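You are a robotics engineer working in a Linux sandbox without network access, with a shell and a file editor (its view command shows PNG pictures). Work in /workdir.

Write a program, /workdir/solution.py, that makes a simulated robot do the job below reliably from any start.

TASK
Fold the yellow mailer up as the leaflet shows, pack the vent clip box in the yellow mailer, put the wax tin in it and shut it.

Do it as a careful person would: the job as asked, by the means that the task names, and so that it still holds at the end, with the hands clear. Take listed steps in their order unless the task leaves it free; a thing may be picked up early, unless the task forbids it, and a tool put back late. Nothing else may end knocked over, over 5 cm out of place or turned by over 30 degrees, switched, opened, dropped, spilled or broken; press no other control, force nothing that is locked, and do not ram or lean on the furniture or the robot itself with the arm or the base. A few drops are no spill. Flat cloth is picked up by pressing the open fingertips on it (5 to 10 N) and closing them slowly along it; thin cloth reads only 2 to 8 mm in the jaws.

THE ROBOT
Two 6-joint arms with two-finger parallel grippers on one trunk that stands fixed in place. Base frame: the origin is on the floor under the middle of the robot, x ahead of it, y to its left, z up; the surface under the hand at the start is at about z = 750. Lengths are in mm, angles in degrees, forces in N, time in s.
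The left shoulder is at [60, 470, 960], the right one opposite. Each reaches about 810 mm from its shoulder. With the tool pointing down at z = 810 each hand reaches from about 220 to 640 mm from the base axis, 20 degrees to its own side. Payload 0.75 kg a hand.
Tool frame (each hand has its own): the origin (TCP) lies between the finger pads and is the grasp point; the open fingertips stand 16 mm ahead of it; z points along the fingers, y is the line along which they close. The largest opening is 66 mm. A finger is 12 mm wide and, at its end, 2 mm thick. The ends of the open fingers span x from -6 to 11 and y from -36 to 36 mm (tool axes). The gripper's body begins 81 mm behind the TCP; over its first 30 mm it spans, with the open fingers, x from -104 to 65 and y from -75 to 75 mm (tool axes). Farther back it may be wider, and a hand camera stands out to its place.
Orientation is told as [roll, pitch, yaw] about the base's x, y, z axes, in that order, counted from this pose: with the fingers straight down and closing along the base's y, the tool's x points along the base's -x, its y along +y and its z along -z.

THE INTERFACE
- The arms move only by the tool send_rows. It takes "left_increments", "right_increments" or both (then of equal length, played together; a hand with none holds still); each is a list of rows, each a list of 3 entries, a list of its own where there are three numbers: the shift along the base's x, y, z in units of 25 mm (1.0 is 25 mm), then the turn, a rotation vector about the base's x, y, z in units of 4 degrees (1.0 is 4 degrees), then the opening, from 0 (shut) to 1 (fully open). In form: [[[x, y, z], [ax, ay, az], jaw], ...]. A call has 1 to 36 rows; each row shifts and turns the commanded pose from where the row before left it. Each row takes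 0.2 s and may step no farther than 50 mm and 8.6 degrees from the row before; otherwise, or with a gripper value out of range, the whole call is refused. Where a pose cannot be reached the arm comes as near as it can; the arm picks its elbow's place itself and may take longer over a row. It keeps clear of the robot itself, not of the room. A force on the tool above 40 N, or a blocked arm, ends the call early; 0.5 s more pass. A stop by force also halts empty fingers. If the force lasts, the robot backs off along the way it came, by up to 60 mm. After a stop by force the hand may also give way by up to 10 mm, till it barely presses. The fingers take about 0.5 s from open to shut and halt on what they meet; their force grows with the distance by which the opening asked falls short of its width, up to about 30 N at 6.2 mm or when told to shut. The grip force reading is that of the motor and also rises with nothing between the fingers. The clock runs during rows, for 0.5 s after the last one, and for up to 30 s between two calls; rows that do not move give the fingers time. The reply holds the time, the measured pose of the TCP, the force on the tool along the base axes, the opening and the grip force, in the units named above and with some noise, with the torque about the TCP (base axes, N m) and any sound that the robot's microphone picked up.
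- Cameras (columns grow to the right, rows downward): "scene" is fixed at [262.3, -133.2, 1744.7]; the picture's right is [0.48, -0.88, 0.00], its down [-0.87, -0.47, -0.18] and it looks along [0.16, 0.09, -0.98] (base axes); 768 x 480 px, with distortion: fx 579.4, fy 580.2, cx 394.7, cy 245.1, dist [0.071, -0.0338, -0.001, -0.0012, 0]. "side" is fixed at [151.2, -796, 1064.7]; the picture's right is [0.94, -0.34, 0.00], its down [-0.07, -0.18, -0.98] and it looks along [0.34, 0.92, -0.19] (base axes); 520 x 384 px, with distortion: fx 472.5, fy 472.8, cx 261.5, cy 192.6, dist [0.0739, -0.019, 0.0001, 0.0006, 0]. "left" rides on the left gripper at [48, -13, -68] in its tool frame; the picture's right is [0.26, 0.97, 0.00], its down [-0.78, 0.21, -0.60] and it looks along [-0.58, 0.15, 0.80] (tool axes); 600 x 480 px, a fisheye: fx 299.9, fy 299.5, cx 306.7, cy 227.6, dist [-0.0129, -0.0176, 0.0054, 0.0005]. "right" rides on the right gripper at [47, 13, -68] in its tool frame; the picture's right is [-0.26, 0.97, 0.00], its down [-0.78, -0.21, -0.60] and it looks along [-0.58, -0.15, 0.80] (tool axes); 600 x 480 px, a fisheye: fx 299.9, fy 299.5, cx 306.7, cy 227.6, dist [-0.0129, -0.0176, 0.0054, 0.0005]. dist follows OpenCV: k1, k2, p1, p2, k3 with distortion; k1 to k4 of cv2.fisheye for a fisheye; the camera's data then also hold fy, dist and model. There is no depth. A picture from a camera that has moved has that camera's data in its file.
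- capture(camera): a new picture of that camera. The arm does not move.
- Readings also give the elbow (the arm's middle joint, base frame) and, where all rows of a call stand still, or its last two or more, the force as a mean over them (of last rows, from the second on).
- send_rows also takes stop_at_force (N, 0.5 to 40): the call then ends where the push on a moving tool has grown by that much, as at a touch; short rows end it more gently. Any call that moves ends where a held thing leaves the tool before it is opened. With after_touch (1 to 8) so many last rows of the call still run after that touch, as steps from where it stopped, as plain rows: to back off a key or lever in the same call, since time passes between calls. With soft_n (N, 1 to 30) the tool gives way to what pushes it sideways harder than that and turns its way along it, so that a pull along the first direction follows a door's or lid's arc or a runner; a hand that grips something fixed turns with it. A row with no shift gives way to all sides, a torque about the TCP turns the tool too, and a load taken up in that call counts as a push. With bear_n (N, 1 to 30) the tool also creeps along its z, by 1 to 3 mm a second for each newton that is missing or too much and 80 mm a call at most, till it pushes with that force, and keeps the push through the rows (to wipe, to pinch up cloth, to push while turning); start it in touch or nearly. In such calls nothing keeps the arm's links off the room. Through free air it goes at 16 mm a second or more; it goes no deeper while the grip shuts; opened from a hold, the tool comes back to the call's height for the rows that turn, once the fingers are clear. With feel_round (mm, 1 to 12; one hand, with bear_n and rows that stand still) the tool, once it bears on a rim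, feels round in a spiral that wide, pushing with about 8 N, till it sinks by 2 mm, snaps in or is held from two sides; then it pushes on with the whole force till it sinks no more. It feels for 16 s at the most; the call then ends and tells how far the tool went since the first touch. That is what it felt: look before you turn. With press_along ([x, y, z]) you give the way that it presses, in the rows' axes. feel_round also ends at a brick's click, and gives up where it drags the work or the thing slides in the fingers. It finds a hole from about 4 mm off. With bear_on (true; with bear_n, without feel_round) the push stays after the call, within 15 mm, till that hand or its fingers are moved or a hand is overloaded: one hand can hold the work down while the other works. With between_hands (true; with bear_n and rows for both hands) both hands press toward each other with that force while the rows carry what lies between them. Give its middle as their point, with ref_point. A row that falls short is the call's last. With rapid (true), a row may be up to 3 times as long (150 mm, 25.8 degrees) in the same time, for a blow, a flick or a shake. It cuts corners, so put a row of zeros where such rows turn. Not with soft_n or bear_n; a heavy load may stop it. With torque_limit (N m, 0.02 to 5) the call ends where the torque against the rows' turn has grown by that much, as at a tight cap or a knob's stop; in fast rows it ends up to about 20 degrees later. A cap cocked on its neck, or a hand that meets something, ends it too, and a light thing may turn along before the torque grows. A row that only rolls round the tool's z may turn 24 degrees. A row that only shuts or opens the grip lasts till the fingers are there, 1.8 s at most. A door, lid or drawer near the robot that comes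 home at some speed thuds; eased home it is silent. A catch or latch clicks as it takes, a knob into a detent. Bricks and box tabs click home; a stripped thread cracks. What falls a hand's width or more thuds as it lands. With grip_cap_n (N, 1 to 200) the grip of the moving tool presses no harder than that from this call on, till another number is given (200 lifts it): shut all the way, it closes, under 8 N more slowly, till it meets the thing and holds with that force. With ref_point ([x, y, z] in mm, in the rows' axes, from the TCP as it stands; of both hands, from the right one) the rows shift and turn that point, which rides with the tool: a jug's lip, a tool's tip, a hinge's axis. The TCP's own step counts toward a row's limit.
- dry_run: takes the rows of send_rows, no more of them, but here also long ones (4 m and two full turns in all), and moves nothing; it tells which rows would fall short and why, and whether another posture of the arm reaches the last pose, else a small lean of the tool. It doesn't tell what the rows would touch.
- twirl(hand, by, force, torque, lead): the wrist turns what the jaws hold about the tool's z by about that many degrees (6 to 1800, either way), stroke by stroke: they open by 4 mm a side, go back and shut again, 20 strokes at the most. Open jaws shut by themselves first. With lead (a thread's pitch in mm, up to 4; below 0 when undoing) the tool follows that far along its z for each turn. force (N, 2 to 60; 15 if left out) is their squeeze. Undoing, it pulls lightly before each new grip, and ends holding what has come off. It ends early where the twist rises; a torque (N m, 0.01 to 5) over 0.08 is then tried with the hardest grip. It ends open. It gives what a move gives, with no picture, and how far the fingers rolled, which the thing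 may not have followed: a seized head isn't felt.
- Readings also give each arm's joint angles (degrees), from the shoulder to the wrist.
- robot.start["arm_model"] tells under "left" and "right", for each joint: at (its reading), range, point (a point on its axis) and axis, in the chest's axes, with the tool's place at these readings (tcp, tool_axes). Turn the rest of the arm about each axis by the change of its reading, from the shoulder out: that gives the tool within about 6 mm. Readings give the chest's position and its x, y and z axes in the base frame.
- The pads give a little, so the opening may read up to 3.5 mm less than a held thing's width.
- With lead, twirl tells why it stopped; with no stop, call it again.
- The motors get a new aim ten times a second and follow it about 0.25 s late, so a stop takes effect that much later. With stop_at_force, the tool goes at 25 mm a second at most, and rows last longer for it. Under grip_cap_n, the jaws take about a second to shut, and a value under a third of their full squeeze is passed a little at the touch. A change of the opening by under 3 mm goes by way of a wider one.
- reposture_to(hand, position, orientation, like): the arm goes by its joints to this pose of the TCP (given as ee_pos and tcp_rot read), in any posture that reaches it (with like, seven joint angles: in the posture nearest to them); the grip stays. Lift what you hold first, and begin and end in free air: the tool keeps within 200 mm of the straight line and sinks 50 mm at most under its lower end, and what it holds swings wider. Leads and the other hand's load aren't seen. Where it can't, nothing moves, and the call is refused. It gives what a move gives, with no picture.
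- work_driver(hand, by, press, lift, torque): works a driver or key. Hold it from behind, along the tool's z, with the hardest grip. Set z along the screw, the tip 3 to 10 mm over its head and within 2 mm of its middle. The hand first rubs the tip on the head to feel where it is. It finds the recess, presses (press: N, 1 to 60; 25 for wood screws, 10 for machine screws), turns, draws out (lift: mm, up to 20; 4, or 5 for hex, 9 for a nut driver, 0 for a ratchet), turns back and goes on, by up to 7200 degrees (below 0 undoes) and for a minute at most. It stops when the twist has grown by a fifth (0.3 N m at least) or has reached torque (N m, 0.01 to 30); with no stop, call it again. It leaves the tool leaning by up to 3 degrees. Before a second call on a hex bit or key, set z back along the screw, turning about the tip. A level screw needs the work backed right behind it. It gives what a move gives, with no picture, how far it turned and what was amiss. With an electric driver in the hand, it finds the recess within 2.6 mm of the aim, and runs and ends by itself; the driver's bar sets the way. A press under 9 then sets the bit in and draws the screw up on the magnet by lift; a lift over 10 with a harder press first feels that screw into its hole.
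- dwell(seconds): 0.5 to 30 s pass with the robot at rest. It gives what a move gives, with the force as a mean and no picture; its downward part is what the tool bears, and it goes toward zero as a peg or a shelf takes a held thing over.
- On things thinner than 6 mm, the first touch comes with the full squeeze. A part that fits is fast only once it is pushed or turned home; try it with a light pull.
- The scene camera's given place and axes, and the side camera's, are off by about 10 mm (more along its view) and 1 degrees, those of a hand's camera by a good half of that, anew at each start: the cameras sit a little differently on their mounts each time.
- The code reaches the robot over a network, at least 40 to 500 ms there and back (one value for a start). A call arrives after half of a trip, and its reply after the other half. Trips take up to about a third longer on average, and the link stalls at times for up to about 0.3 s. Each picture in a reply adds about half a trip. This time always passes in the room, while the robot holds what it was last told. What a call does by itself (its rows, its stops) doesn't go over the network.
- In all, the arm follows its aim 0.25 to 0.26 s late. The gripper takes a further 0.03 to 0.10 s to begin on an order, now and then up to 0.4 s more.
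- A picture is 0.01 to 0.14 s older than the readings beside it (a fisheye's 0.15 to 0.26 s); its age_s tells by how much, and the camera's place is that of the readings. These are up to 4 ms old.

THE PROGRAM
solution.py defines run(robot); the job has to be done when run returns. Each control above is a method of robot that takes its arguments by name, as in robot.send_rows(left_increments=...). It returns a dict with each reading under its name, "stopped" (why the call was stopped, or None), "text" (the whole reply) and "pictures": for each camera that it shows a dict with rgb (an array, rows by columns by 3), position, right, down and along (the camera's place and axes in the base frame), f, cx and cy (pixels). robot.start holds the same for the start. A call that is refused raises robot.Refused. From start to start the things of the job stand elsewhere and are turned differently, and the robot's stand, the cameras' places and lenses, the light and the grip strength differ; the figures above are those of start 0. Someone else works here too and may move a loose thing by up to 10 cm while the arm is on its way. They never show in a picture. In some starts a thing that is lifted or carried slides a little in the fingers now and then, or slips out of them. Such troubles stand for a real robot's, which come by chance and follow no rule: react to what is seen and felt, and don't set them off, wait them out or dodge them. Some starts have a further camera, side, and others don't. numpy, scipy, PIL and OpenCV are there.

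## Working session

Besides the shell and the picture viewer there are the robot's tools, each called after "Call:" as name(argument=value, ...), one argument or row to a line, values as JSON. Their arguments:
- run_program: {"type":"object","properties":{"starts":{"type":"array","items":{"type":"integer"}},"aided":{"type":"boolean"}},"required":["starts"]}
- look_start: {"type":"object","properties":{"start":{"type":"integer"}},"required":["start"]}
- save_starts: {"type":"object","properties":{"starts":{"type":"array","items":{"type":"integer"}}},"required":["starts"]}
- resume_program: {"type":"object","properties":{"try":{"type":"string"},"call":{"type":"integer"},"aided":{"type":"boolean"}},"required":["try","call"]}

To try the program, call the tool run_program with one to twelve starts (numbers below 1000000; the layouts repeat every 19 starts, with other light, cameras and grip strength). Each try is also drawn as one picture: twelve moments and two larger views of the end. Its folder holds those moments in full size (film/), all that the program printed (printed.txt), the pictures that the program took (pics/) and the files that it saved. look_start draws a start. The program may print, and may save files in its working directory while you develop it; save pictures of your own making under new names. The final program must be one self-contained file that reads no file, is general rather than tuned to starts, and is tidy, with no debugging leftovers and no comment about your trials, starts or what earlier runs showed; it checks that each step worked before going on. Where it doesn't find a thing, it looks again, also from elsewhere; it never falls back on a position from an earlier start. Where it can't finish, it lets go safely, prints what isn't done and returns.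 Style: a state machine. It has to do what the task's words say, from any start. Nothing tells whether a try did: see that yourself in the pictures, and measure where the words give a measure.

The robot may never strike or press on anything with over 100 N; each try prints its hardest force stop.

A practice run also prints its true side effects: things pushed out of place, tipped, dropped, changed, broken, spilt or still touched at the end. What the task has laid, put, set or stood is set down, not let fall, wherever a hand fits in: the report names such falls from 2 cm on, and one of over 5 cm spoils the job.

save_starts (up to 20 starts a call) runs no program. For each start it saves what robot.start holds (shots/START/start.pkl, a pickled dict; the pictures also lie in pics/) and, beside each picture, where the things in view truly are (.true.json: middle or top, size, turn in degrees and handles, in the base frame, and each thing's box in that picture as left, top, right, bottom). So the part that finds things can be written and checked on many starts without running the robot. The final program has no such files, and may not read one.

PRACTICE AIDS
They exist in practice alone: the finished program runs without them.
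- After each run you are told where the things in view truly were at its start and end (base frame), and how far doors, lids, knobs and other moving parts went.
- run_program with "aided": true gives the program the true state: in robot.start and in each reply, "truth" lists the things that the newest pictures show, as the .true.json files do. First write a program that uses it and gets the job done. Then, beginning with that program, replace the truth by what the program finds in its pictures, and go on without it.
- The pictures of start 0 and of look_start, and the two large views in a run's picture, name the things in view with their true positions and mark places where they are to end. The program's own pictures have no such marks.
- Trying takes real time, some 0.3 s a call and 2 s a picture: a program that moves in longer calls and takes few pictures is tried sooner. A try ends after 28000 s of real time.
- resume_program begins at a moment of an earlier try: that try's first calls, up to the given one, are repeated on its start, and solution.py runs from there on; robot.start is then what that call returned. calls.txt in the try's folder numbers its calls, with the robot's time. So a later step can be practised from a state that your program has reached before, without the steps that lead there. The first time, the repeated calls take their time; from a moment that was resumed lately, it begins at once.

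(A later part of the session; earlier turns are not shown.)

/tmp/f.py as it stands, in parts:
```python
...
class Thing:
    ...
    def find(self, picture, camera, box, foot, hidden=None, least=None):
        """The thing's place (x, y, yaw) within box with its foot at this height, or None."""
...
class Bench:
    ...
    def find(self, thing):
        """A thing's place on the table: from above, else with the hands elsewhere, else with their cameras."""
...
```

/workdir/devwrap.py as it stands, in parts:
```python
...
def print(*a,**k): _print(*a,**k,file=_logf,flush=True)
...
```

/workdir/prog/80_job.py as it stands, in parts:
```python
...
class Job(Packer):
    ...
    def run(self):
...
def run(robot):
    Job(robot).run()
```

Call:
run_program(
  starts=[114,115,116,118,122,123,125,132],
  aided=true,
)

```text
start 114: the program ran to its end; ended at 957 s after 453 calls; force stops 0; side effects: none; picture: runs/063_start114/film.png
truly, at the start (base frame, mm): yellow mailer middle [361.0, 2.0, 751.0], turned -79.0 degrees; vent clip box middle [459.0, 228.0, 758.0], turned -75.0 degrees; yellow mailer inside top [365.0, 2.0, 753.0], turned -79.0 degrees; wax tin middle [540.0, -219.0, 758.0], turned 13.0 degrees; yellow mailer left outer wall middle [338.0, 122.0, 751.0], turned to -0.0 degrees (shut 90.0, open 0.0); green cloth middle [308.0, -516.0, 769.0]; yellow mailer left wall top middle [332.0, 155.0, 751.0], turned to -0.0 degrees (shut 90.0, open 0.0); yellow mailer left inner wall middle [326.0, 186.0, 751.0], turned to -0.0 degrees (shut 90.0, open 0.0); yellow mailer left front ear middle [267.0, 96.0, 751.0], turned to -0.0 degrees (shut 90.0, open 0.0); yellow mailer left back ear middle [413.0, 124.0, 751.0], turned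 to 0.0 degrees (shut 90.0, open 0.0); pink cloth middle [461.0, -538.0, 764.0]; yellow mailer front wall middle [287.0, -13.0, 751.0], turned to 0.0 degrees (shut 90.0, open 0.0); yellow mailer back wall middle [436.0, 16.0, 751.0], turned to -0.0 degrees (shut 90.0, open 0.0); yellow mailer left lid wing middle [489.0, 131.0, 751.0], turned to 0.0 degrees (shut 90.0, open 0.0); yellow mailer lid middle [509.0, 30.0, 751.0], turned to -0.0 degrees (shut 90.0, open 0.0); pivot cap middle [315.0, 365.0, 756.0], turned -90.0 degrees
truly, at the end (base frame, mm): yellow mailer middle [348.0, -7.0, 752.0], turned -89.0 degrees; vent clip box middle [356.0, 33.0, 761.0], turned -2.0 degrees; yellow mailer inside top [352.0, -7.0, 753.0], turned -89.0 degrees; wax tin middle [353.0, -34.0, 761.0], turned 3.0 degrees; pivot cap middle [315.0, 365.0, 756.0], turned -90.0 degrees; spoiler middle [315.0, 450.0, 758.0], turned -90.0 degrees; pivot cap middle [380.0, 465.0, 756.0], turned -90.0 degrees; green cloth middle [308.0, -516.0, 769.0]; yellow mailer right wall top middle [349.0, -97.0, 811.0], turned to 81.5 degrees (shut 90.0, open 0.0); yellow mailer left wall top middle [347.0, 83.0, 810.0], turned to 95.0 degrees (shut 90.0, open 0.0); yellow mailer right front ear middle [322.0, -98.0, 780.0], turned to 89.4 degrees (shut 90.0, open 0.0); yellow mailer right outer wall middle [349.0, -101.0, 781.0], turned to 89.6 degrees (shut 90.0, open 0.0); orange cloth middle [497.0, 390.0, 757.0]; yellow mailer right inner wall middle [349.0, -94.0, 783.0], turned to 97.8 degrees (shut 90.0, open 0.0); yellow mailer right lid wing middle [353.0, -87.0, 787.0], turned to 96.8 degrees (shut 90.0, open 0.0); yellow mailer right back ear middle [376.0, -97.0, 780.0], turned to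 89.4 degrees (shut 90.0, open 0.0)
truly, parts that move: yellow mailer left outer wall turns from 90 (shut) to 0 (open) degrees: -0 at the start, -0.1 to 90.6 on the way, 89.6 at the end; yellow mailer left wall top turns from 90 (shut) to 0 (open) degrees: -0 at the start, -1.2 to 95.1 on the way, 95 at the end; yellow mailer left inner wall turns from 90 (shut) to 0 (open) degrees: -0 at the start, -0 to 106.5 on the way, 85.2 at the end; yellow mailer left front ear turns from 90 (shut) to 0 (open) degrees: -0 at the start, -14.4 to 154.6 on the way, 89.4 at the end; yellow mailer left back ear turns from 90 (shut) to 0 (open) degrees: 0 at the start, -4.7 to 145.1 on the way, 89.4 at the end; yellow mailer front wall turns from 90 (shut) to 0 (open) degrees: 0 at the start, 0 to 143.4 on the way, 89.3 at the end; yellow mailer back wall turns from 90 (shut) to 0 (open) degrees: -0 at the start, -0 to 137.9 on the way, 83.6 at the end; yellow mailer left lid wing turns from 90 (shut) to 0 (open) degrees: 0 at the start, 0 to 162.8 on the way, 96.1 at the end

start 115: the program ran to its end; ended at 1058 s after 486 calls; force stops 0; side effects: none; picture: runs/063_start115/film.png
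truly, at the start (base frame, mm): yellow mailer middle [353.0, 0.0, 751.0], turned -69.0 degrees; vent clip box middle [478.0, 285.0, 758.0], turned -34.0 degrees; yellow mailer inside top [357.0, 1.0, 753.0], turned -69.0 degrees; wax tin middle [531.0, -134.0, 758.0], turned -68.0 degrees; yellow mailer right front ear middle [322.0, -130.0, 751.0], turned to -0.0 degrees (shut 90.0, open 0.0); yellow mailer right outer wall middle [396.0, -115.0, 751.0], turned to -0.0 degrees (shut 90.0, open 0.0); yellow mailer right wall top middle [408.0, -146.0, 751.0], turned to -0.0 degrees (shut 90.0, open 0.0); yellow mailer front wall middle [282.0, -27.0, 751.0], turned to 0.0 degrees (shut 90.0, open 0.0); yellow mailer right inner wall middle [419.0, -176.0, 751.0], turned to -0.0 degrees (shut 90.0, open 0.0); yellow mailer right back ear middle [461.0, -77.0, 751.0], turned to 0.0 degrees (shut 90.0, open 0.0); yellow mailer back wall middle [424.0, 26.0, 751.0], turned to -0.0 degrees (shut 90.0, open 0.0); yellow mailer left front ear middle [245.0, 76.0, 751.0], turned to -0.0 degrees (shut 90.0, open 0.0); yellow mailer right lid wing middle [530.0, -44.0, 751.0], turned to 0.0 degrees (shut 90.0, open 0.0); yellow mailer left back ear middle [384.0, 129.0, 751.0], turned to 0.0 degrees (shut 90.0, open 0.0); yellow mailer left inner wall middle [287.0, 175.0, 751.0], turned to -0.0 degrees (shut 90.0, open 0.0); yellow mailer left wall top middle [298.0, 146.0, 751.0], turned to -0.0 degrees (shut 90.0, open 0.0)
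truly, at the end (base frame, mm): yellow mailer middle [276.0, 8.0, 752.0], turned -111.0 degrees; vent clip box middle [295.0, 41.0, 762.0], turned -28.0 degrees; yellow mailer inside top [280.0, 7.0, 753.0], turned -111.0 degrees; wax tin middle [265.0, -22.0, 761.0], turned -105.0 degrees; yellow mailer left lid wing middle [312.0, 80.0, 838.0], turned to 94.8 degrees (shut 90.0, open 0.0); yellow mailer left wall top middle [309.0, 92.0, 810.0], turned to 95.0 degrees (shut 90.0, open 0.0); yellow mailer left outer wall middle [311.0, 95.0, 781.0], turned to 89.5 degrees (shut 90.0, open 0.0); yellow mailer left front ear middle [283.0, 102.0, 781.0], turned to 89.3 degrees (shut 90.0, open 0.0); yellow mailer left inner wall middle [308.0, 89.0, 781.0], turned to 84.3 degrees (shut 90.0, open 0.0); yellow mailer right lid wing middle [252.0, -71.0, 838.0], turned to 88.2 degrees (shut 90.0, open 0.0); yellow mailer left back ear middle [334.0, 82.0, 780.0], turned to 89.4 degrees (shut 90.0, open 0.0); yellow mailer right wall top middle [243.0, -76.0, 811.0], turned to 81.7 degrees (shut 90.0, open 0.0); yellow mailer right back ear middle [268.0, -86.0, 780.0], turned to 89.4 degrees (shut 90.0, open 0.0); yellow mailer right outer wall middle [242.0, -79.0, 781.0], turned to 89.6 degrees (shut 90.0, open 0.0); yellow mailer right inner wall middle [245.0, -72.0, 783.0], turned to 97.5 degrees (shut 90.0, open 0.0); yellow mailer tuck flap middle [256.0, 16.0, 877.0], turned to 84.5 degrees (shut 90.0, open 0.0)
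truly, parts that move: yellow mailer right front ear turns from 90 (shut) to 0 (open) degrees: -0 at the start, -16.1 to 145.6 on the way, 89.4 at the end; yellow mailer right outer wall turns from 90 (shut) to 0 (open) degrees: -0 at the start, -0 to 90.4 on the way, 89.6 at the end; yellow mailer right wall top turns from 90 (shut) to 0 (open) degrees: -0 at the start, -0.7 to 94.9 on the way, 81.7 at the end; yellow mailer front wall turns from 90 (shut) to 0 (open) degrees: 0 at the start, 0 to 143.9 on the way, 86.4 at the end; yellow mailer right inner wall turns from 90 (shut) to 0 (open) degrees: -0 at the start, -0 to 109 on the way, 97.5 at the end; yellow mailer right back ear turns from 90 (shut) to 0 (open) degrees: 0 at the start, -5.9 to 141.3 on the way, 89.4 at the end; yellow mailer back wall turns from 90 (shut) to 0 (open) degrees: -0 at the start, -0 to 138.7 on the way, 89 at the end; yellow mailer left front ear turns from 90 (shut) to 0 (open) degrees: -0 at the start, -16.1 to 153.3 on the way, 89.3 at the end

start 116: the program ran to its end; ended at 804 s after 366 calls; force stops 0; side effects: none; picture: runs/063_start116/film.png
truly, at the start (base frame, mm): yellow mailer middle [349.0, 65.0, 751.0], turned -106.0 degrees; vent clip box middle [538.0, 235.0, 758.0], turned 8.0 degrees; yellow mailer inside top [353.0, 64.0, 753.0], turned -106.0 degrees; wax tin middle [555.0, -213.0, 758.0], turned -40.0 degrees; yellow mailer left outer wall middle [382.0, 183.0, 751.0], turned to -0.0 degrees (shut 90.0, open 0.0); yellow mailer left wall top middle [391.0, 215.0, 751.0], turned to -0.0 degrees (shut 90.0, open 0.0); yellow mailer left inner wall middle [400.0, 245.0, 751.0], turned to -0.0 degrees (shut 90.0, open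 0.0); yellow mailer left front ear middle [307.0, 191.0, 751.0], turned to -0.0 degrees (shut 90.0, open 0.0); yellow mailer left back ear middle [451.0, 150.0, 751.0], turned to 0.0 degrees (shut 90.0, open 0.0); yellow mailer front wall middle [276.0, 85.0, 751.0], turned to 0.0 degrees (shut 90.0, open 0.0); yellow mailer back wall middle [422.0, 44.0, 751.0], turned to -0.0 degrees (shut 90.0, open 0.0); yellow mailer left lid wing middle [521.0, 123.0, 751.0], turned to 0.0 degrees (shut 90.0, open 0.0); yellow mailer lid middle [494.0, 24.0, 751.0], turned to -0.0 degrees (shut 90.0, open 0.0); green cloth middle [308.0, -416.0, 769.0]; pink cloth middle [461.0, -438.0, 764.0]; yellow mailer right front ear middle [247.0, -21.0, 751.0], turned to -0.0 degrees (shut 90.0, open 0.0)
truly, at the end (base frame, mm): yellow mailer middle [349.0, 21.0, 752.0], turned -92.0 degrees; vent clip box middle [356.0, 63.0, 762.0], turned -5.0 degrees; yellow mailer inside top [353.0, 21.0, 753.0], turned -92.0 degrees; wax tin middle [354.0, -5.0, 761.0], turned -52.0 degrees; green cloth middle [308.0, -416.0, 769.0]; pivot cap middle [315.0, 465.0, 756.0], turned -90.0 degrees; yellow mailer left wall top middle [351.0, 111.0, 810.0], turned to 95.0 degrees (shut 90.0, open 0.0); pink cloth middle [461.0, -438.0, 764.0]; yellow mailer left front ear middle [325.0, 112.0, 780.0], turned to 89.4 degrees (shut 90.0, open 0.0); yellow mailer left outer wall middle [351.0, 114.0, 781.0], turned to 89.5 degrees (shut 90.0, open 0.0); yellow mailer left inner wall middle [351.0, 107.0, 781.0], turned to 84.3 degrees (shut 90.0, open 0.0); yellow mailer left lid wing middle [355.0, 101.0, 787.0], turned to 94.9 degrees (shut 90.0, open 0.0); spoiler middle [315.0, 550.0, 758.0],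 turned -90.0 degrees; yellow mailer right wall top middle [346.0, -69.0, 811.0], turned to 79.2 degrees (shut 90.0, open 0.0); yellow mailer left back ear middle [378.0, 110.0, 780.0], turned to 89.4 degrees (shut 90.0, open 0.0); yellow mailer right outer wall middle [346.0, -73.0, 781.0], turned to 89.6 degrees (shut 90.0, open 0.0)
truly, parts that move: yellow mailer left outer wall turns from 90 (shut) to 0 (open) degrees: -0 at the start, -0.1 to 90.5 on the way, 89.5 at the end; yellow mailer left wall top turns from 90 (shut) to 0 (open) degrees: -0 at the start, -1.3 to 95.2 on the way, 95 at the end; yellow mailer left inner wall turns from 90 (shut) to 0 (open) degrees: -0 at the start, -0 to 102.3 on the way, 84.3 at the end; yellow mailer left front ear turns from 90 (shut) to 0 (open) degrees: -0 at the start, -16.6 to 152.2 on the way, 89.4 at the end; yellow mailer left back ear turns from 90 (shut) to 0 (open) degrees: 0 at the start, -4.7 to 145.8 on the way, 89.4 at the end; yellow mailer front wall turns from 90 (shut) to 0 (open) degrees: 0 at the start, 0 to 144.1 on the way, 89.2 at the end; yellow mailer back wall turns from 90 (shut) to 0 (open) degrees: -0 at the start, -0 to 137.9 on the way, 84.3 at the end; yellow mailer left lid wing turns from 90 (shut) to 0 (open) degrees: 0 at the start, 0 to 161.5 on the way, 94.9 at the end

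start 118: the program ran to its end; ended at 1043 s after 448 calls; force stops 0; side effects: none; picture: runs/063_start118/film.png
truly, at the start (base frame, mm): yellow mailer middle [378.0, 115.0, 751.0], turned -75.0 degrees; vent clip box middle [420.0, 338.0, 758.0], turned 91.0 degrees; yellow mailer inside top [382.0, 116.0, 753.0], turned -75.0 degrees; wax tin middle [339.0, -185.0, 758.0], turned 13.0 degrees; yellow mailer right front ear middle [336.0, -11.0, 751.0], turned to -0.0 degrees (shut 90.0, open 0.0); yellow mailer right outer wall middle [411.0, -4.0, 751.0], turned to -0.0 degrees (shut 90.0, open 0.0); yellow mailer right wall top middle [419.0, -36.0, 751.0], turned to -0.0 degrees (shut 90.0, open 0.0); yellow mailer right inner wall middle [428.0, -66.0, 751.0], turned to -0.0 degrees (shut 90.0, open 0.0); yellow mailer left back ear middle [420.0, 240.0, 751.0], turned to 0.0 degrees (shut 90.0, open 0.0); yellow mailer left wall top middle [336.0, 265.0, 751.0], turned to -0.0 degrees (shut 90.0, open 0.0); yellow mailer front wall middle [305.0, 94.0, 751.0], turned to 0.0 degrees (shut 90.0, open 0.0); yellow mailer left outer wall middle [345.0, 233.0, 751.0], turned to -0.0 degrees (shut 90.0, open 0.0); yellow mailer left inner wall middle [328.0, 296.0, 751.0], turned to -0.0 degrees (shut 90.0, open 0.0); yellow mailer left lid wing middle [495.0, 254.0, 751.0], turned to 0.0 degrees (shut 90.0, open 0.0); yellow mailer right back ear middle [479.0, 28.0, 751.0], turned to 0.0 degrees (shut 90.0, open 0.0); yellow mailer back wall middle [451.0, 135.0, 751.0], turned to -0.0 degrees (shut 90.0, open 0.0)
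truly, at the end (base frame, mm): yellow mailer middle [349.0, 20.0, 751.0], turned -90.0 degrees; vent clip box middle [348.0, 65.0, 761.0], turned -168.0 degrees; yellow mailer inside top [353.0, 20.0, 753.0], turned -90.0 degrees; wax tin middle [354.0, -5.0, 761.0], turned 4.0 degrees; green cloth middle [308.0, -416.0, 769.0]; pivot cap middle [315.0, 465.0, 756.0], turned -90.0 degrees; yellow mailer left wall top middle [350.0, 111.0, 811.0], turned to 83.9 degrees (shut 90.0, open 0.0); pink cloth middle [461.0, -438.0, 764.0]; yellow mailer left front ear middle [323.0, 111.0, 780.0], turned to 89.4 degrees (shut 90.0, open 0.0); yellow mailer left outer wall middle [350.0, 114.0, 781.0], turned to 89.5 degrees (shut 90.0, open 0.0); yellow mailer left inner wall middle [350.0, 107.0, 783.0], turned to 95.4 degrees (shut 90.0, open 0.0); yellow mailer left lid wing middle [353.0, 100.0, 787.0], turned to 95.8 degrees (shut 90.0, open 0.0); spoiler middle [315.0, 550.0, 758.0], turned -90.0 degrees; yellow mailer right wall top middle [348.0, -70.0, 811.0], turned to 83.0 degrees (shut 90.0, open 0.0); yellow mailer left back ear middle [376.0, 110.0, 780.0], turned to 89.4 degrees (shut 90.0, open 0.0); yellow mailer right outer wall middle [348.0, -73.0, 781.0], turned to 89.6 degrees (shut 90.0, open 0.0)
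truly, parts that move: yellow mailer right front ear turns from 90 (shut) to 0 (open) degrees: -0 at the start, -13.7 to 144.4 on the way, 89.4 at the end; yellow mailer right outer wall turns from 90 (shut) to 0 (open) degrees: -0 at the start, -0 to 90.4 on the way, 89.6 at the end; yellow mailer right wall top turns from 90 (shut) to 0 (open) degrees: -0 at the start, -0.8 to 94.2 on the way, 83 at the end; yellow mailer right inner wall turns from 90 (shut) to 0 (open) degrees: -0 at the start, -0 to 108.7 on the way, 96.3 at the end; yellow mailer left back ear turns from 90 (shut) to 0 (open) degrees: 0 at the start, -5.2 to 146.7 on the way, 89.4 at the end; yellow mailer left wall top turns from 90 (shut) to 0 (open) degrees: -0 at the start, -1.3 to 97.3 on the way, 83.9 at the end; yellow mailer front wall turns from 90 (shut) to 0 (open) degrees: 0 at the start, 0 to 143 on the way, 89.4 at the end; yellow mailer left outer wall turns from 90 (shut) to 0 (open) degrees: -0 at the start, -0.1 to 90.5 on the way, 89.5 at the end

start 122: the program ran to its end; ended at 1151 s after 485 calls; force stops 1, the hardest at 40 N; side effects: none; picture: runs/063_start122/film.png
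truly, at the start (base frame, mm): yellow mailer middle [357.0, -109.0, 751.0], turned -96.0 degrees; vent clip box middle [462.0, 168.0, 758.0], turned -141.0 degrees; yellow mailer inside top [361.0, -109.0, 753.0], turned -96.0 degrees; wax tin middle [591.0, -323.0, 758.0], turned -115.0 degrees; yellow mailer left inner wall middle [378.0, 78.0, 751.0], turned to -0.0 degrees (shut 90.0, open 0.0); yellow mailer left wall top middle [375.0, 46.0, 751.0], turned to -0.0 degrees (shut 90.0, open 0.0); yellow mailer left outer wall middle [371.0, 13.0, 751.0], turned to -0.0 degrees (shut 90.0, open 0.0); yellow mailer left front ear middle [295.0, 9.0, 751.0], turned to -0.0 degrees (shut 90.0, open 0.0); yellow mailer left back ear middle [443.0, -8.0, 751.0], turned to 0.0 degrees (shut 90.0, open 0.0); yellow mailer right inner wall middle [336.0, -296.0, 751.0], turned to -0.0 degrees (shut 90.0, open 0.0); yellow mailer right wall top middle [340.0, -264.0, 751.0], turned to -0.0 degrees (shut 90.0, open 0.0); yellow mailer front wall middle [282.0, -101.0, 751.0], turned to 0.0 degrees (shut 90.0, open 0.0); yellow mailer right back ear middle [419.0, -227.0, 751.0], turned to 0.0 degrees (shut 90.0, open 0.0); yellow mailer left lid wing middle [518.0, -23.0, 751.0], turned to 0.0 degrees (shut 90.0, open 0.0); yellow mailer right outer wall middle [343.0, -231.0, 751.0], turned to -0.0 degrees (shut 90.0, open 0.0); yellow mailer right lid wing middle [495.0, -228.0, 751.0], turned to 0.0 degrees (shut 90.0, open 0.0)
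truly, at the end (base frame, mm): yellow mailer middle [386.0, -5.0, 752.0], turned -81.0 degrees; vent clip box middle [381.0, 39.0, 762.0], turned -175.0 degrees; yellow mailer inside top [390.0, -5.0, 753.0], turned -81.0 degrees; wax tin middle [388.0, -36.0, 761.0], turned -107.0 degrees; yellow mailer left wall top middle [371.0, 84.0, 810.0], turned to 95.0 degrees (shut 90.0, open 0.0); yellow mailer left lid wing middle [370.0, 73.0, 818.0], turned to 95.6 degrees (shut 90.0, open 0.0); yellow mailer left outer wall middle [371.0, 87.0, 781.0], turned to 89.6 degrees (shut 90.0, open 0.0); yellow mailer right wall top middle [400.0, -94.0, 811.0], turned to 79.3 degrees (shut 90.0, open 0.0); yellow mailer left front ear middle [346.0, 80.0, 779.0], turned to 89.4 degrees (shut 90.0, open 0.0); yellow mailer right lid wing middle [395.0, -85.0, 818.0], turned to 96.1 degrees (shut 90.0, open 0.0); yellow mailer left inner wall middle [372.0, 80.0, 781.0], turned to 84.3 degrees (shut 90.0, open 0.0); pivot cap middle [315.0, 315.0, 756.0], turned -90.0 degrees; yellow mailer left back ear middle [397.0, 88.0, 779.0], turned to 89.4 degrees (shut 90.0, open 0.0); yellow mailer right front ear middle [375.0, -98.0, 779.0], turned to 89.4 degrees (shut 90.0, open 0.0); yellow mailer right outer wall middle [400.0, -98.0, 781.0], turned to 89.6 degrees (shut 90.0, open 0.0); yellow mailer right inner wall middle [399.0, -91.0, 783.0], turned to 99.9 degrees (shut 90.0, open 0.0)
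truly, parts that move: yellow mailer left inner wall turns from 90 (shut) to 0 (open) degrees: -0 at the start, -0 to 100.4 on the way, 84.3 at the end; yellow mailer left wall top turns from 90 (shut) to 0 (open) degrees: -0 at the start, -1.4 to 99 on the way, 95 at the end; yellow mailer left outer wall turns from 90 (shut) to 0 (open) degrees: -0 at the start, -0.1 to 90.6 on the way, 89.6 at the end; yellow mailer left front ear turns from 90 (shut) to 0 (open) degrees: -0 at the start, -15.2 to 148 on the way, 89.4 at the end; yellow mailer left back ear turns from 90 (shut) to 0 (open) degrees: 0 at the start, -6.3 to 147.8 on the way, 89.4 at the end; yellow mailer right inner wall turns from 90 (shut) to 0 (open) degrees: -0 at the start, -0 to 106.1 on the way, 99.9 at the end; yellow mailer right wall top turns from 90 (shut) to 0 (open) degrees: -0 at the start, -0.7 to 84.9 on the way, 79.3 at the end; yellow mailer front wall turns from 90 (shut) to 0 (open) degrees: 0 at the start, 0 to 143.7 on the way, 91.3 at the end

start 123: the program ran to its end; ended at 914 s after 462 calls; force stops 1, the hardest at 40 N; side effects: none; picture: runs/063_start123/film.png
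truly, at the start (base frame, mm): yellow mailer middle [367.0, -27.0, 751.0], turned -109.0 degrees; vent clip box middle [343.0, 211.0, 758.0], turned 36.0 degrees; yellow mailer inside top [371.0, -29.0, 753.0], turned -109.0 degrees; wax tin middle [520.0, -273.0, 758.0], turned 160.0 degrees; yellow mailer left front ear middle [333.0, 101.0, 751.0], turned to -0.0 degrees (shut 90.0, open 0.0); yellow mailer right outer wall middle [326.0, -144.0, 751.0], turned to -0.0 degrees (shut 90.0, open 0.0); yellow mailer right wall top middle [315.0, -175.0, 751.0], turned to -0.0 degrees (shut 90.0, open 0.0); yellow mailer right inner wall middle [305.0, -205.0, 751.0], turned to -0.0 degrees (shut 90.0, open 0.0); yellow mailer right front ear middle [260.0, -107.0, 751.0], turned to -0.0 degrees (shut 90.0, open 0.0); yellow mailer left outer wall middle [408.0, 89.0, 751.0], turned to -0.0 degrees (shut 90.0, open 0.0); yellow mailer left wall top middle [418.0, 120.0, 751.0], turned to -0.0 degrees (shut 90.0, open 0.0); yellow mailer right back ear middle [401.0, -156.0, 751.0], turned to 0.0 degrees (shut 90.0, open 0.0); yellow mailer left inner wall middle [429.0, 150.0, 751.0], turned to -0.0 degrees (shut 90.0, open 0.0); yellow mailer front wall middle [296.0, -2.0, 751.0], turned to 0.0 degrees (shut 90.0, open 0.0); yellow mailer back wall middle [439.0, -53.0, 751.0], turned to -0.0 degrees (shut 90.0, open 0.0); yellow mailer left back ear middle [474.0, 52.0, 751.0], turned to 0.0 degrees (shut 90.0, open 0.0)
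truly, at the end (base frame, mm): yellow mailer middle [371.0, -10.0, 751.0], turned -88.0 degrees; vent clip box middle [374.0, 30.0, 761.0], turned 1.0 degrees; yellow mailer inside top [375.0, -10.0, 753.0], turned -88.0 degrees; wax tin middle [378.0, -35.0, 761.0], turned 152.0 degrees; pivot cap middle [315.0, 365.0, 756.0], turned -90.0 degrees; spoiler middle [315.0, 450.0, 758.0], turned -90.0 degrees; pivot cap middle [380.0, 465.0, 756.0], turned -90.0 degrees; green cloth middle [308.0, -516.0, 769.0]; yellow mailer right wall top middle [375.0, -100.0, 811.0], turned to 81.0 degrees (shut 90.0, open 0.0); orange cloth middle [497.0, 390.0, 757.0]; yellow mailer left wall top middle [368.0, 80.0, 810.0], turned to 93.3 degrees (shut 90.0, open 0.0); yellow mailer right front ear middle [349.0, -101.0, 779.0], turned to 89.4 degrees (shut 90.0, open 0.0); yellow mailer right outer wall middle [375.0, -104.0, 781.0], turned to 89.6 degrees (shut 90.0, open 0.0); yellow mailer right inner wall middle [375.0, -96.0, 783.0], turned to 98.2 degrees (shut 90.0, open 0.0); yellow mailer right lid wing middle [382.0, -90.0, 787.0], turned to 95.3 degrees (shut 90.0, open 0.0); cloth tray middle [520.0, 390.0, 757.0], turned -90.0 degrees
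truly, parts that move: yellow mailer left front ear turns from 90 (shut) to 0 (open) degrees: -0 at the start, -14.5 to 153.4 on the way, 89.4 at the end; yellow mailer right outer wall turns from 90 (shut) to 0 (open) degrees: -0 at the start, -0 to 90.5 on the way, 89.6 at the end; yellow mailer right wall top turns from 90 (shut) to 0 (open) degrees: -0 at the start, -0.8 to 92.5 on the way, 81 at the end; yellow mailer right inner wall turns from 90 (shut) to 0 (open) degrees: -0 at the start, -0 to 106.3 on the way, 98.2 at the end; yellow mailer right front ear turns from 90 (shut) to 0 (open) degrees: -0 at the start, -14.5 to 146.7 on the way, 89.4 at the end; yellow mailer left outer wall turns from 90 (shut) to 0 (open) degrees: -0 at the start, -0.1 to 90.5 on the way, 89.5 at the end; yellow mailer left wall top turns from 90 (shut) to 0 (open) degrees: -0 at the start, -1.5 to 97.8 on the way, 93.3 at the end; yellow mailer right back ear turns from 90 (shut) to 0 (open) degrees: 0 at the start, -5.4 to 142.8 on the way, 89.4 at the end

start 125: the program ran to its end; ended at 898 s after 444 calls; force stops 0; side effects: none; picture: runs/063_start125/film.png
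truly, at the start (base frame, mm): yellow mailer middle [351.0, -79.0, 751.0], turned -87.0 degrees; vent clip box middle [490.0, 162.0, 758.0], turned -86.0 degrees; yellow mailer inside top [355.0, -79.0, 753.0], turned -87.0 degrees; wax tin middle [498.0, -309.0, 758.0], turned -136.0 degrees; yellow mailer right outer wall middle [358.0, -202.0, 751.0], turned to -0.0 degrees (shut 90.0, open 0.0); yellow mailer right wall top middle [360.0, -235.0, 751.0], turned to -0.0 degrees (shut 90.0, open 0.0); yellow mailer right inner wall middle [362.0, -266.0, 751.0], turned to -0.0 degrees (shut 90.0, open 0.0); yellow mailer left inner wall middle [341.0, 109.0, 751.0], turned to -0.0 degrees (shut 90.0, open 0.0); yellow mailer left wall top middle [343.0, 77.0, 751.0], turned to -0.0 degrees (shut 90.0, open 0.0); yellow mailer right back ear middle [432.0, -185.0, 751.0], turned to 0.0 degrees (shut 90.0, open 0.0); yellow mailer right front ear middle [283.0, -193.0, 751.0], turned to -0.0 degrees (shut 90.0, open 0.0); yellow mailer left outer wall middle [345.0, 44.0, 751.0], turned to -0.0 degrees (shut 90.0, open 0.0); yellow mailer left front ear middle [271.0, 27.0, 751.0], turned to -0.0 degrees (shut 90.0, open 0.0); yellow mailer left back ear middle [420.0, 35.0, 751.0], turned to 0.0 degrees (shut 90.0, open 0.0); yellow mailer right lid wing middle [507.0, -174.0, 751.0], turned to 0.0 degrees (shut 90.0, open 0.0); yellow mailer back wall middle [428.0, -75.0, 751.0], turned to -0.0 degrees (shut 90.0, open 0.0)
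truly, at the end (base frame, mm): yellow mailer middle [370.0, -3.0, 752.0], turned -89.0 degrees; vent clip box middle [374.0, 35.0, 762.0], turned -4.0 degrees; yellow mailer inside top [374.0, -3.0, 753.0], turned -89.0 degrees; wax tin middle [373.0, -30.0, 761.0], turned -147.0 degrees; pivot cap middle [315.0, 315.0, 756.0], turned -90.0 degrees; spoiler middle [315.0, 400.0, 758.0], turned -90.0 degrees; pivot cap middle [380.0, 415.0, 756.0], turned -90.0 degrees; yellow mailer right wall top middle [372.0, -93.0, 811.0], turned to 78.4 degrees (shut 90.0, open 0.0); orange cloth middle [497.0, 341.0, 757.0]; yellow mailer left wall top middle [368.0, 87.0, 810.0], turned to 95.1 degrees (shut 90.0, open 0.0); green cloth middle [308.0, -566.0, 769.0]; yellow mailer right front ear middle [345.0, -94.0, 780.0], turned to 89.4 degrees (shut 90.0, open 0.0); yellow mailer right outer wall middle [372.0, -97.0, 781.0], turned to 89.6 degrees (shut 90.0, open 0.0); yellow mailer right inner wall middle [371.0, -90.0, 783.0], turned to 100.8 degrees (shut 90.0, open 0.0); yellow mailer right lid wing middle [376.0, -83.0, 787.0], turned to 95.8 degrees (shut 90.0, open 0.0); cloth tray middle [520.0, 340.0, 757.0], turned -90.0 degrees
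truly, parts that move: yellow mailer right outer wall turns from 90 (shut) to 0 (open) degrees: -0 at the start, -0.1 to 90.5 on the way, 89.6 at the end; yellow mailer right wall top turns from 90 (shut) to 0 (open) degrees: -0 at the start, -0.8 to 85.9 on the way, 78.4 at the end; yellow mailer right inner wall turns from 90 (shut) to 0 (open) degrees: -0 at the start, -0 to 109.4 on the way, 100.8 at the end; yellow mailer left inner wall turns from 90 (shut) to 0 (open) degrees: -0 at the start, -0 to 98.4 on the way, 84.9 at the end; yellow mailer left wall top turns from 90 (shut) to 0 (open) degrees: -0 at the start, -1.3 to 97.2 on the way, 95.1 at the end; yellow mailer right back ear turns from 90 (shut) to 0 (open) degrees: 0 at the start, -6.2 to 143.4 on the way, 89.4 at the end; yellow mailer right front ear turns from 90 (shut) to 0 (open) degrees: -0 at the start, -14.5 to 148.2 on the way, 89.4 at the end; yellow mailer left outer wall turns from 90 (shut) to 0 (open) degrees: -0 at the start, -0.1 to 90.5 on the way, 89.6 at the end

start 132: the program ran to its end; ended at 918 s after 463 calls; force stops 0; side effects: none; picture: runs/063_start132/film.png
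truly, at the start (base frame, mm): yellow mailer middle [348.0, -52.0, 751.0], turned -100.0 degrees; vent clip box middle [485.0, 141.0, 758.0], turned -14.0 degrees; yellow mailer inside top [352.0, -53.0, 753.0], turned -100.0 degrees; wax tin middle [407.0, -275.0, 758.0], turned 179.0 degrees; yellow mailer right inner wall middle [317.0, -238.0, 751.0], turned to -0.0 degrees (shut 90.0, open 0.0); yellow mailer right wall top middle [323.0, -206.0, 751.0], turned to -0.0 degrees (shut 90.0, open 0.0); yellow mailer right outer wall middle [328.0, -174.0, 751.0], turned to -0.0 degrees (shut 90.0, open 0.0); yellow mailer right back ear middle [404.0, -173.0, 751.0], turned to 0.0 degrees (shut 90.0, open 0.0); yellow mailer right front ear middle [257.0, -148.0, 751.0], turned to -0.0 degrees (shut 90.0, open 0.0); yellow mailer right lid wing middle [479.0, -179.0, 751.0], turned to 0.0 degrees (shut 90.0, open 0.0); yellow mailer left front ear middle [293.0, 69.0, 751.0], turned to -0.0 degrees (shut 90.0, open 0.0); yellow mailer left outer wall middle [369.0, 69.0, 751.0], turned to -0.0 degrees (shut 90.0, open 0.0); yellow mailer front wall middle [274.0, -40.0, 751.0], turned to 0.0 degrees (shut 90.0, open 0.0); yellow mailer left wall top middle [374.0, 101.0, 751.0], turned to -0.0 degrees (shut 90.0, open 0.0); yellow mailer back wall middle [424.0, -65.0, 751.0], turned to -0.0 degrees (shut 90.0, open 0.0); yellow mailer left inner wall middle [380.0, 133.0, 751.0], turned to -0.0 degrees (shut 90.0, open 0.0)
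truly, at the end (base frame, mm): yellow mailer middle [366.0, -7.0, 751.0], turned -90.0 degrees; vent clip box middle [372.0, 33.0, 761.0], turned -6.0 degrees; yellow mailer inside top [370.0, -7.0, 753.0], turned -90.0 degrees; wax tin middle [371.0, -37.0, 761.0], turned 172.0 degrees; pivot cap middle [315.0, 315.0, 756.0], turned -90.0 degrees; spoiler middle [315.0, 400.0, 758.0], turned -90.0 degrees; pivot cap middle [380.0, 415.0, 756.0], turned -90.0 degrees; yellow mailer right wall top middle [366.0, -97.0, 811.0], turned to 80.5 degrees (shut 90.0, open 0.0); orange cloth middle [497.0, 341.0, 757.0]; yellow mailer right front ear middle [339.0, -97.0, 780.0], turned to 89.4 degrees (shut 90.0, open 0.0); yellow mailer left wall top middle [365.0, 84.0, 811.0], turned to 82.5 degrees (shut 90.0, open 0.0); green cloth middle [308.0, -566.0, 769.0]; yellow mailer right outer wall middle [366.0, -100.0, 781.0], turned to 89.6 degrees (shut 90.0, open 0.0); yellow mailer right inner wall middle [366.0, -93.0, 783.0], turned to 98.7 degrees (shut 90.0, open 0.0); yellow mailer right lid wing middle [370.0, -87.0, 787.0], turned to 95.2 degrees (shut 90.0, open 0.0); yellow mailer right back ear middle [393.0, -97.0, 780.0], turned to 89.4 degrees (shut 90.0, open 0.0)
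truly, parts that move: yellow mailer right inner wall turns from 90 (shut) to 0 (open) degrees: -0 at the start, -0 to 108.8 on the way, 98.7 at the end; yellow mailer right wall top turns from 90 (shut) to 0 (open) degrees: -0 at the start, -1 to 85.9 on the way, 80.5 at the end; yellow mailer right outer wall turns from 90 (shut) to 0 (open) degrees: -0 at the start, -0 to 90.6 on the way, 89.6 at the end; yellow mailer right back ear turns from 90 (shut) to 0 (open) degrees: 0 at the start, -6.7 to 147 on the way, 89.4 at the end; yellow mailer right front ear turns from 90 (shut) to 0 (open) degrees: -0 at the start, -17 to 152.8 on the way, 89.4 at the end; yellow mailer right lid wing turns from 90 (shut) to 0 (open) degrees: 0 at the start, 0 to 161.6 on the way, 95.2 at the end; yellow mailer left front ear turns from 90 (shut) to 0 (open) degrees: -0 at the start, -17 to 151.2 on the way, 89.4 at the end; yellow mailer left outer wall turns from 90 (shut) to 0 (open) degrees: -0 at the start, -0.1 to 90.6 on the way, 89.6 at the end
```

```bash
cd /workdir && python3 - <<'E'
import re,subprocess
for s in (114,115,116,118,122,123,125,132):
    o=subprocess.run(['python3','sm.py','063',str(s)],capture_output=True,text=True).stdout
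    i=o.find('pab@'); print('##',s,'...',' ; '.join(x for x in o[:i].split(' ; ') if 'While' in x)[:400],'...',o[i-3:][:2600 if s in(115,122,114,123) else 1200])
E
```

```text
## 114 ...  ...  19pab@251 FORCED near [191.  213.   -8.1] [411.4  81.4  -1.9] <squeezed> M[2 0 -1] <slid> M[3 -1 -0] |[66 82 -2] <squeezed> <slid> |[-0 -70 -0] aside vent clip box [557.2 213.  -12. ] [556. 214.] ; 20pab@293 <squeezed> M[3 0 -0] <slid> M[2 -0 -0] |[4 1 -0] |[4 1 -0] |[4 1 -0] packed [ 3.2 29.1  0.1] ; 21pat@335 |[3 -1 0] 354 tin right [341 -26 0] 0.68 true[343 -26 839 3] |[2 -1 1] packed [  3.8 -25.6  -1. ] ; 22riw@369 |[-2 4 2] B 87(83) LID 0(5) |[-6 7 -0] e[2 1 0] RW 97 |[-7 6 -0] ; 23lew@391 <squeezed> <slid> |[16 2 -0] |[14 -4 -0] e[2 -0 -0] B 88(83) LID 0(4) |[9 -6 2] B 88(84) LW 96 RW 105(97) ; 24fot@420 |[-1 -11 0] TUCK 53 RW 106(97) ; 25fot@433 ; 26shl@433 <hold> LT 88 LI 92 RW 97 <sq open> LID 64 TUCK 100 LT 90 LI 90 RW 97 <squared> F 89 B? 91 LID 92 LT 95 LI 85 RW 97 |[-1 -8 0] F 90 LID 90 TUCK 85 LT 82(95) LI 98(85) RW 106(97) ; 27shl@452 ; 28.retire@452 The mailer is folded, packed and shut. end t957

## 115 ...  ...  18pab@230 |[10 -10 0] LT 82(87) LI 98(92) |[11 -12 0] LT 82(87) LI 98(92) packed [ 3.6 31.8 -0.4] ; 19pat@265 FORCED near [ 197.1 -203.    -0.4] [416.3 -79.4   0.4] <squeezed> LT 87 LI 92 <slid> LT 87 LI 92 |[68 -81 0] 277 tin scene None 0.58 true[560 -213 758 -69] 279 tin scene None 0.57 true[560 -213 758 -69] 281 tin scene None 0.57 true[560 -213 758 -69] 283 tin left None 0.21 true[560 -213 758 -69] 285 tin left None 0.24 true[560 -213 758 -69] 287 tin left None 0.22 true[560 -213 758 -69] 290 tin right None 0.30 true[560 -213 758 -69] <squeezed> LT 87 LI 93 <slid> LT 87 LI 93 |[1 -1 0] LT 82(87) LI 98(93) |[1 -1 0] LT 82(87) LI 98(93) |[-0 -4 1] LT 82(87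) LI 98(93) packed [  2.6 -25.3  -1.3] ; 20riw@332 |[-2 1 1] LT 82(87) LI 98(93) |[-7 3 -0] LT 82(87) LI 98(93) RW 91(96) |[-7 1 -0] LT 82(87) LI 98(93) ; 21lew@355 <squeezed> LT 86 LI 93 <slid> LT 86 LI 93 |[16 -1 -0] LT 82(86) LI 98(93) RW 91(96) |[13 -5 -1] LT 82(86) |[8 -8 1] LT 82(86) LW 96 ; 22fot@384 |[4 -9 -1] TUCK 49 LT 82(86) LI 98(93) ; 23fot@397 ; 24shl@397 FORCED slide to the edge <squeezed> LT 86 LI 93 <slid> LT 86 LI 93 |[-22 10 6] LT 82(86) LI 98(93) LW 99(95) <squeezed> LT 86 LI 93 LW 95 <slid> LT 86 LI 93 LW 95 |[16 -1 -0] LT 82(86) LI 98(93) <hold> LT 95 LI 84 While shutting the lid: a hand did not get there. ; 25shl@425 While shutting the lid: a hand did not get there. ; 26shl@428 |[-79 27 -9] LID 4 TUCK 78(84) LT 82(94) LI 98(85) LW 94 RW 84 ! 439 right hand out of reach, approached as far as the arm can: row 1 (row 1: the arm would meet the robot's body; short by 4.0 mm and 0.0 degrees) <squeezed> LT 94 LI 85 <slid> M[-89 15 -14] LT 94 LI 85 |[-73 14 -14] TUCK 78(84) LT 82(94) LI 98(85) <hold> TUCK 84 LT 95 LI 84 <sq open> M[-3 1 -1] LID 56 TUCK 99 LT 96 LI 84 LW 146 ! 457 right hand out of reach, approached as far as the arm can: row 5 (row 5: the arm would meet the robot's body; short by 4.0 mm and 1.0 degrees) <squared> M[-7 1 -2] F 86 B? 90 LID 54 TUCK 134 LT 95 LI 84 LW 154 While shutting the lid: a hand did not get there. ; 27shl@463 |[-70 8 -21] e[2 -0 0] F 86 LID 29 TUCK 85 LT 82(95) LI 98(84) LW 91 RW 80(88) ! 469 right hand out of reach, approached as far as the arm can: row 19 (row 19: the arm would meet the robot's body; short by 4.0 mm and 1.0 degrees) While shutting the lid: a hand did not get there. ; 28shl@469 |[-70 7 -21] e[2 -1 0] F 85 LID 29 TUCK 85 LT 82(95) LI 98(84) LW 91 RW 80(88) ! 476 right hand out of reach, approached as far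 as the arm can: row 19 (row 19: the arm would meet the robot's body; short by 6.0 mm and 1.0 degrees) While shutting the lid: a h
## 116 ...  ...  17pab@209 |[4 9 -4] |[5 11 -4] packed [ 0.6 30.7 -1.5] ; 18pat@245 |[5 10 -4] 265 tin right [343 15 0] 0.64 true[345 15 839 -55] |[5 13 -4] packed [  3.1 -27.    4.4] ; 19riw@280 |[1 20 -4] e[2 1 -0] |[-4 22 -6] e[2 1 0] RW 97 |[-5 22 -6] ; 20lew@302 <squeezed> <slid> |[18 2 0] |[15 -4 -0] e[2 0 0] |[11 -6 1] e[2 0 0] LW 94 ; 21fot@330 |[0 -10 -2] TUCK 49 ; 22fot@342 ; 23shl@342 <hold> LT 89 LI 90 <sq open> M[-2 -1 -1] LID 65 TUCK 100 LT 89 LI 90 <squared> M[-2 -1 -1] F 89 B? 91 LID 92 LT 93 LI 87 |[-0 -9 -2] F 89 LID 85 TUCK 90 LT 82(95) LI 98(84) ; 24shl@365 ; 25.retire@365 The mailer is folded, packed and shut. end t804

## 118 ...  ...  20pab@290 FORCED flip [  26.6    4.8   95.6 -180.   -79.6 -153.4] [26.3  5.  96.5  0.2 79.3 26.3] While packing the vent clip box: FORCED flip. ; 21pab@290 |[2 -7 1] |[2 -7 1] |[2 -6 -0] packed [ 1.5 33.4  0.4] ; 22pat@324 |[1 -6 -0] 342 tin right [340 -1 0] 0.61 true[341 -2 844 3] |[1 -5 -0] packed [  3.1 -24.9   0.2] ; 23riw@359 |[-2 -0 0] |[-6 2 -2] RW 91(97) |[-7 1 -2] RW 93(97) ; 24lew@385 <squeezed> RW 97 <slid> RW 97 |[16 -1 -0] |[12 -4 -1] |[7 -7 2] LW 97 ; 25fot@415 |[1 -9 0] TUCK 52 RW 101(96) ; 26fot@426 ; 27shl@426 <hold> RW 96 <sq open> LID 65 TUCK 99 RW 96 <squared> F 89 B? 91 LID 92 RW 96 |[2 -9 -0] F 89 LID 88 TUCK 86 RW 101(96) ; 28shl@446 ; 29.retire@446 The mailer is folded, packed and shut. end t1043

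## 122 ...  ...  19pab@242 |[0 2 0] |[-2 4 -0] e[-2 0 0] packed [ 3.4 31.7  0.3] ; 20pat@272 |[-1 3 -0] 288 tin right None 0.50 true[338 -32 840 64] |[-2 1 0] packed [  4.4 -29.   -0.2] ; 21riw@301 |[-6 7 1] e[2 1 -0] B 86(81) LID 0(6) |[-11 9 -2] B 86(82) LID 0(5) RW 97 |[-12 9 -1] ; 22lew@322 <squeezed> <slid> |[14 2 0] |[8 -5 -0] B 86(82) LID 0(5) |[4 -8 2] LW 95 RW 105(96) ; 23fot@348 |[-9 -13 -0] TUCK 53 RW 108(96) ; 24fot@363 ; 25shl@363 <squeezed> RW 96 <slid> RW 96 |[17 1 0] RW 108(96) <hold> RW 96 FORCED shallow tuck <sq open> F 81 LID 72 TUCK 70 RW 96 <home> F31 F 82 LID 84 TUCK 34 RW 96 ! 384 stopped in row 6 (right hand): the force on the tool passed its limit at 40 N (the readings are from after the stop); the commanded pose is now the measured one While shutting the lid: a move was stopped. ; 26shl@384 While shutting the lid: a hand did not get there. ; 27shl@385 |[19 0 1] F 85 LID 52 TUCK 78 LW 95 RW 109(96) <hold> F 91 TUCK 51 LT 95 LI 84 RW 96 <sq open> M[5 1 3] F 91 LID 78 TUCK 54 LT 95 LI 84 RW 96 <squared> M[5 2 3] F 91 B? 91 LID 86 TUCK 52 LT 95 LI 84 RW 96 |[27 3 6] F 91 LID 50 TUCK 55 LT 82(95) LI 98(84) RW 109(96) ; 28shl@413 <hold> TUCK 49 LT 95 LI 84 RW 96 <sq open> M[4 1 3] LID 81 TUCK 51 LT 95 LI 84 RW 96 <squared> F26 M[6 2 3] F 91 B? 91 LID 86 TUCK 47 LT 95 LI 84 RW 96 |[36 7 11] F 91 LID 53 TUCK 47 LT 82(95) LI 98(84) RW 108(96) ; 29shl@432 <squeezed> LT 94 LI 85 RW 96 <slid> LT 94 LI 85 RW 96 |[18 0 -1] F 85 LT 82(94) LI 98(85) RW 108(96) <hold> F 91 LT 95 LI 84 RW 96 <sq open> M[2 2 2] F 91 LID 84 TUCK 49 LT 95 LI 84 RW 96 <squared> F26 M[3 3 2] F 91 B? 91 LID 86 TUCK 49 LT 95 LI 84 RW 96 |[24 4 3] F 90 LID 55 TUCK 102 LT 82(95) LI 98(84) RW 108(96) ; 30shl@462 <hold> TUCK 47 LT 95 LI 84 RW 96 <sq open> LID 84 TUCK 40 LT 96 LI 84 LW 119 RW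 96 <squared> M[3 3 2] F 91 B? 92 LID 85 TUCK 58 LT 95 LI 84 LW 122 RW 96 |[37 8 10] F 90 LID 53 TUCK 52 LT 82(95) LI 98(84) RW 107(96) Not done: shutting the lid, taking the hands away. end t1151

## 123 ...  ...  19pab@251 |[8 -0 -4] LT 82(86) LI 98(93) |[8 1 -5] LT 82(86) LI 98(93) packed [-0.5 32.5 -1.4] ; 20pat@289 |[7 1 -5] LT 82(86) LI 98(93) 306 tin right [347 -35 0] 0.55 true[347 -35 839 -35] |[6 2 -4] LT 82(86) LI 98(93) packed [  2.2 -25.1   3.9] ; 21riw@320 |[2 6 -4] LT 82(86) LI 98(93) |[-2 9 -6] LT 82(86) LI 98(93) RW 97 |[-2 9 -6] LT 82(86) LI 98(93) ; 22lew@343 |[-5 4 -6] LT 82(86) |[-11 2 -4] LT 82(86) LW 93 ; 23fot@362 |[-21 -2 -7] TUCK 48 LT 82(86) LI 98(93) ; 24fot@375 ; 25shl@375 <squeezed> LT 86 LI 93 <slid> LT 86 LI 93 |[16 -0 -0] LT 82(86) LI 98(93) <hold> LT 91 LI 88 <sq open> LID 64 TUCK 101 LT 91 LI 88 While shutting the lid: FORCED after enter. ; 26shl@399 |[16 -0 -1] LID 63 TUCK 101 LT 82(91) LI 98(88) LW 95 RW 95 <hold> LID 34 TUCK 64 LT 92 LI 88 ! 415 stopped in row 2 (right hand): the force on the tool passed its limit at 40 N (the readings are from after the stop); the commanded pose is now the measured one While shutting the lid: a move was stopped. ; 27shl@415 While shutting the lid: a hand did not get there. ; 28shl@418 |[40 6 6] LID 35 TUCK 126 LT 82(92) LI 98(88) LW 104(96) RW 95 <squeezed> LT 92 LI 88 LW 96 <slid> LT 91 LI 88 LW 96 |[17 1 -1] LT 82(91) LI 98(88) LW 105(96) <hold> TUCK 64 LT 91 LI 88 LW 96 <sq open> LID 76 TUCK 90 LT 91 LI 88 LW 96 <squared> F 91 B? 89 LID 94 LT 91 LI 88 LW 96 |[24 0 3] F 91 LID 92 TUCK 91 LT 82(93) LI 98(86) LW 105(96) ; 29shl@461 ; 30.retire@461 The mailer is folded, packed and shut. end t914

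## 125 ...  ...  19pab@261 267 box left [509 178 -4] 0.78 true[500 171 758 -4] 271 box left [500 176 0] 0.75 true[500 171 758 -4] |[-0 1 -1] |[-1 2 -1] packed [ 2.1 32.3 -0.6] ; 20pat@298 |[-1 1 -1] 313 tin right None 0.53 true[337 -34 839 31] |[-1 2 -1] packed [  3.5 -26.8   1.1] ; 21riw@329 |[-4 8 -0] e[2 1 0] B 87(82) LID 0(4) |[-12 10 -3] e[2 1 -0] RW 97 |[-13 9 -2] ; 22lew@356 <squeezed> <slid> |[15 1 0] |[10 -6 -0] e[2 -0 -0] |[6 -9 2] e[2 -0 -0] LW 96 ; 23fot@385 |[-2 -9 2] TUCK 52 ; 24fot@397 ; 25shl@397 FORCED half <hold> LT 89 LI 91 While shutting the lid: FORCED half way. ; 26shl@404 |[-11 -13 -2] LID 2 TUCK 60 LT 82(89) LI 98(90) LW 91(96) RW 98 <squeezed> LT 89 LI 90 LW 96 <slid> LT 89 LI 90 LW 96 |[18 0 0] LT 82(89) LI 98(90) <hold> LT 90 LI 89 <sq open> LID 64 TUCK 100 LT 91 LI 88 <squared> F 89 B? 91 LID 92 LT 95 LI 85 |[18 1 -0] F 89 LID 89 TUCK 93 LT 82(95) LI 98(85) ; 27shl@443 ; 28.retire@443 The mailer is folded, packed and shut. end t898

## 132 ...  ...  20pab@288 |[6 2 0] |[5 3 0] packed [ 2.4 31.3 -0.2] ; 21pat@324 328 tin right [586 -176 0] 0.90 true[594 -161 758 -1] |[4 2 0] 351 tin right None 0.46 true[352 -34 843 -11] |[4 -0 1] packed [  3.5 -29.3  -0.9] ; 22riw@366 |[-2 7 2] B 86(82) LID 0(5) |[-6 9 -1] RW 96 |[-6 9 -1] ; 23lew@388 <squeezed> <slid> |[17 1 0] |[11 -6 -1] LID 0(4) |[6 -9 2] LW 97 ; 24fot@416 |[-8 -13 -0] TUCK 52 ; 25fot@430 ; 26shl@430 <squeezed> <slid> |[16 -1 0] <hold> <sq open> LID 66 TUCK 99 <squared> F 89 B? 91 LID 92 |[17 -1 -1] F 88 LID 86 TUCK 93 ; 27shl@462 ; 28.retire@462 The mailer is folded, packed and shut. end t918
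```

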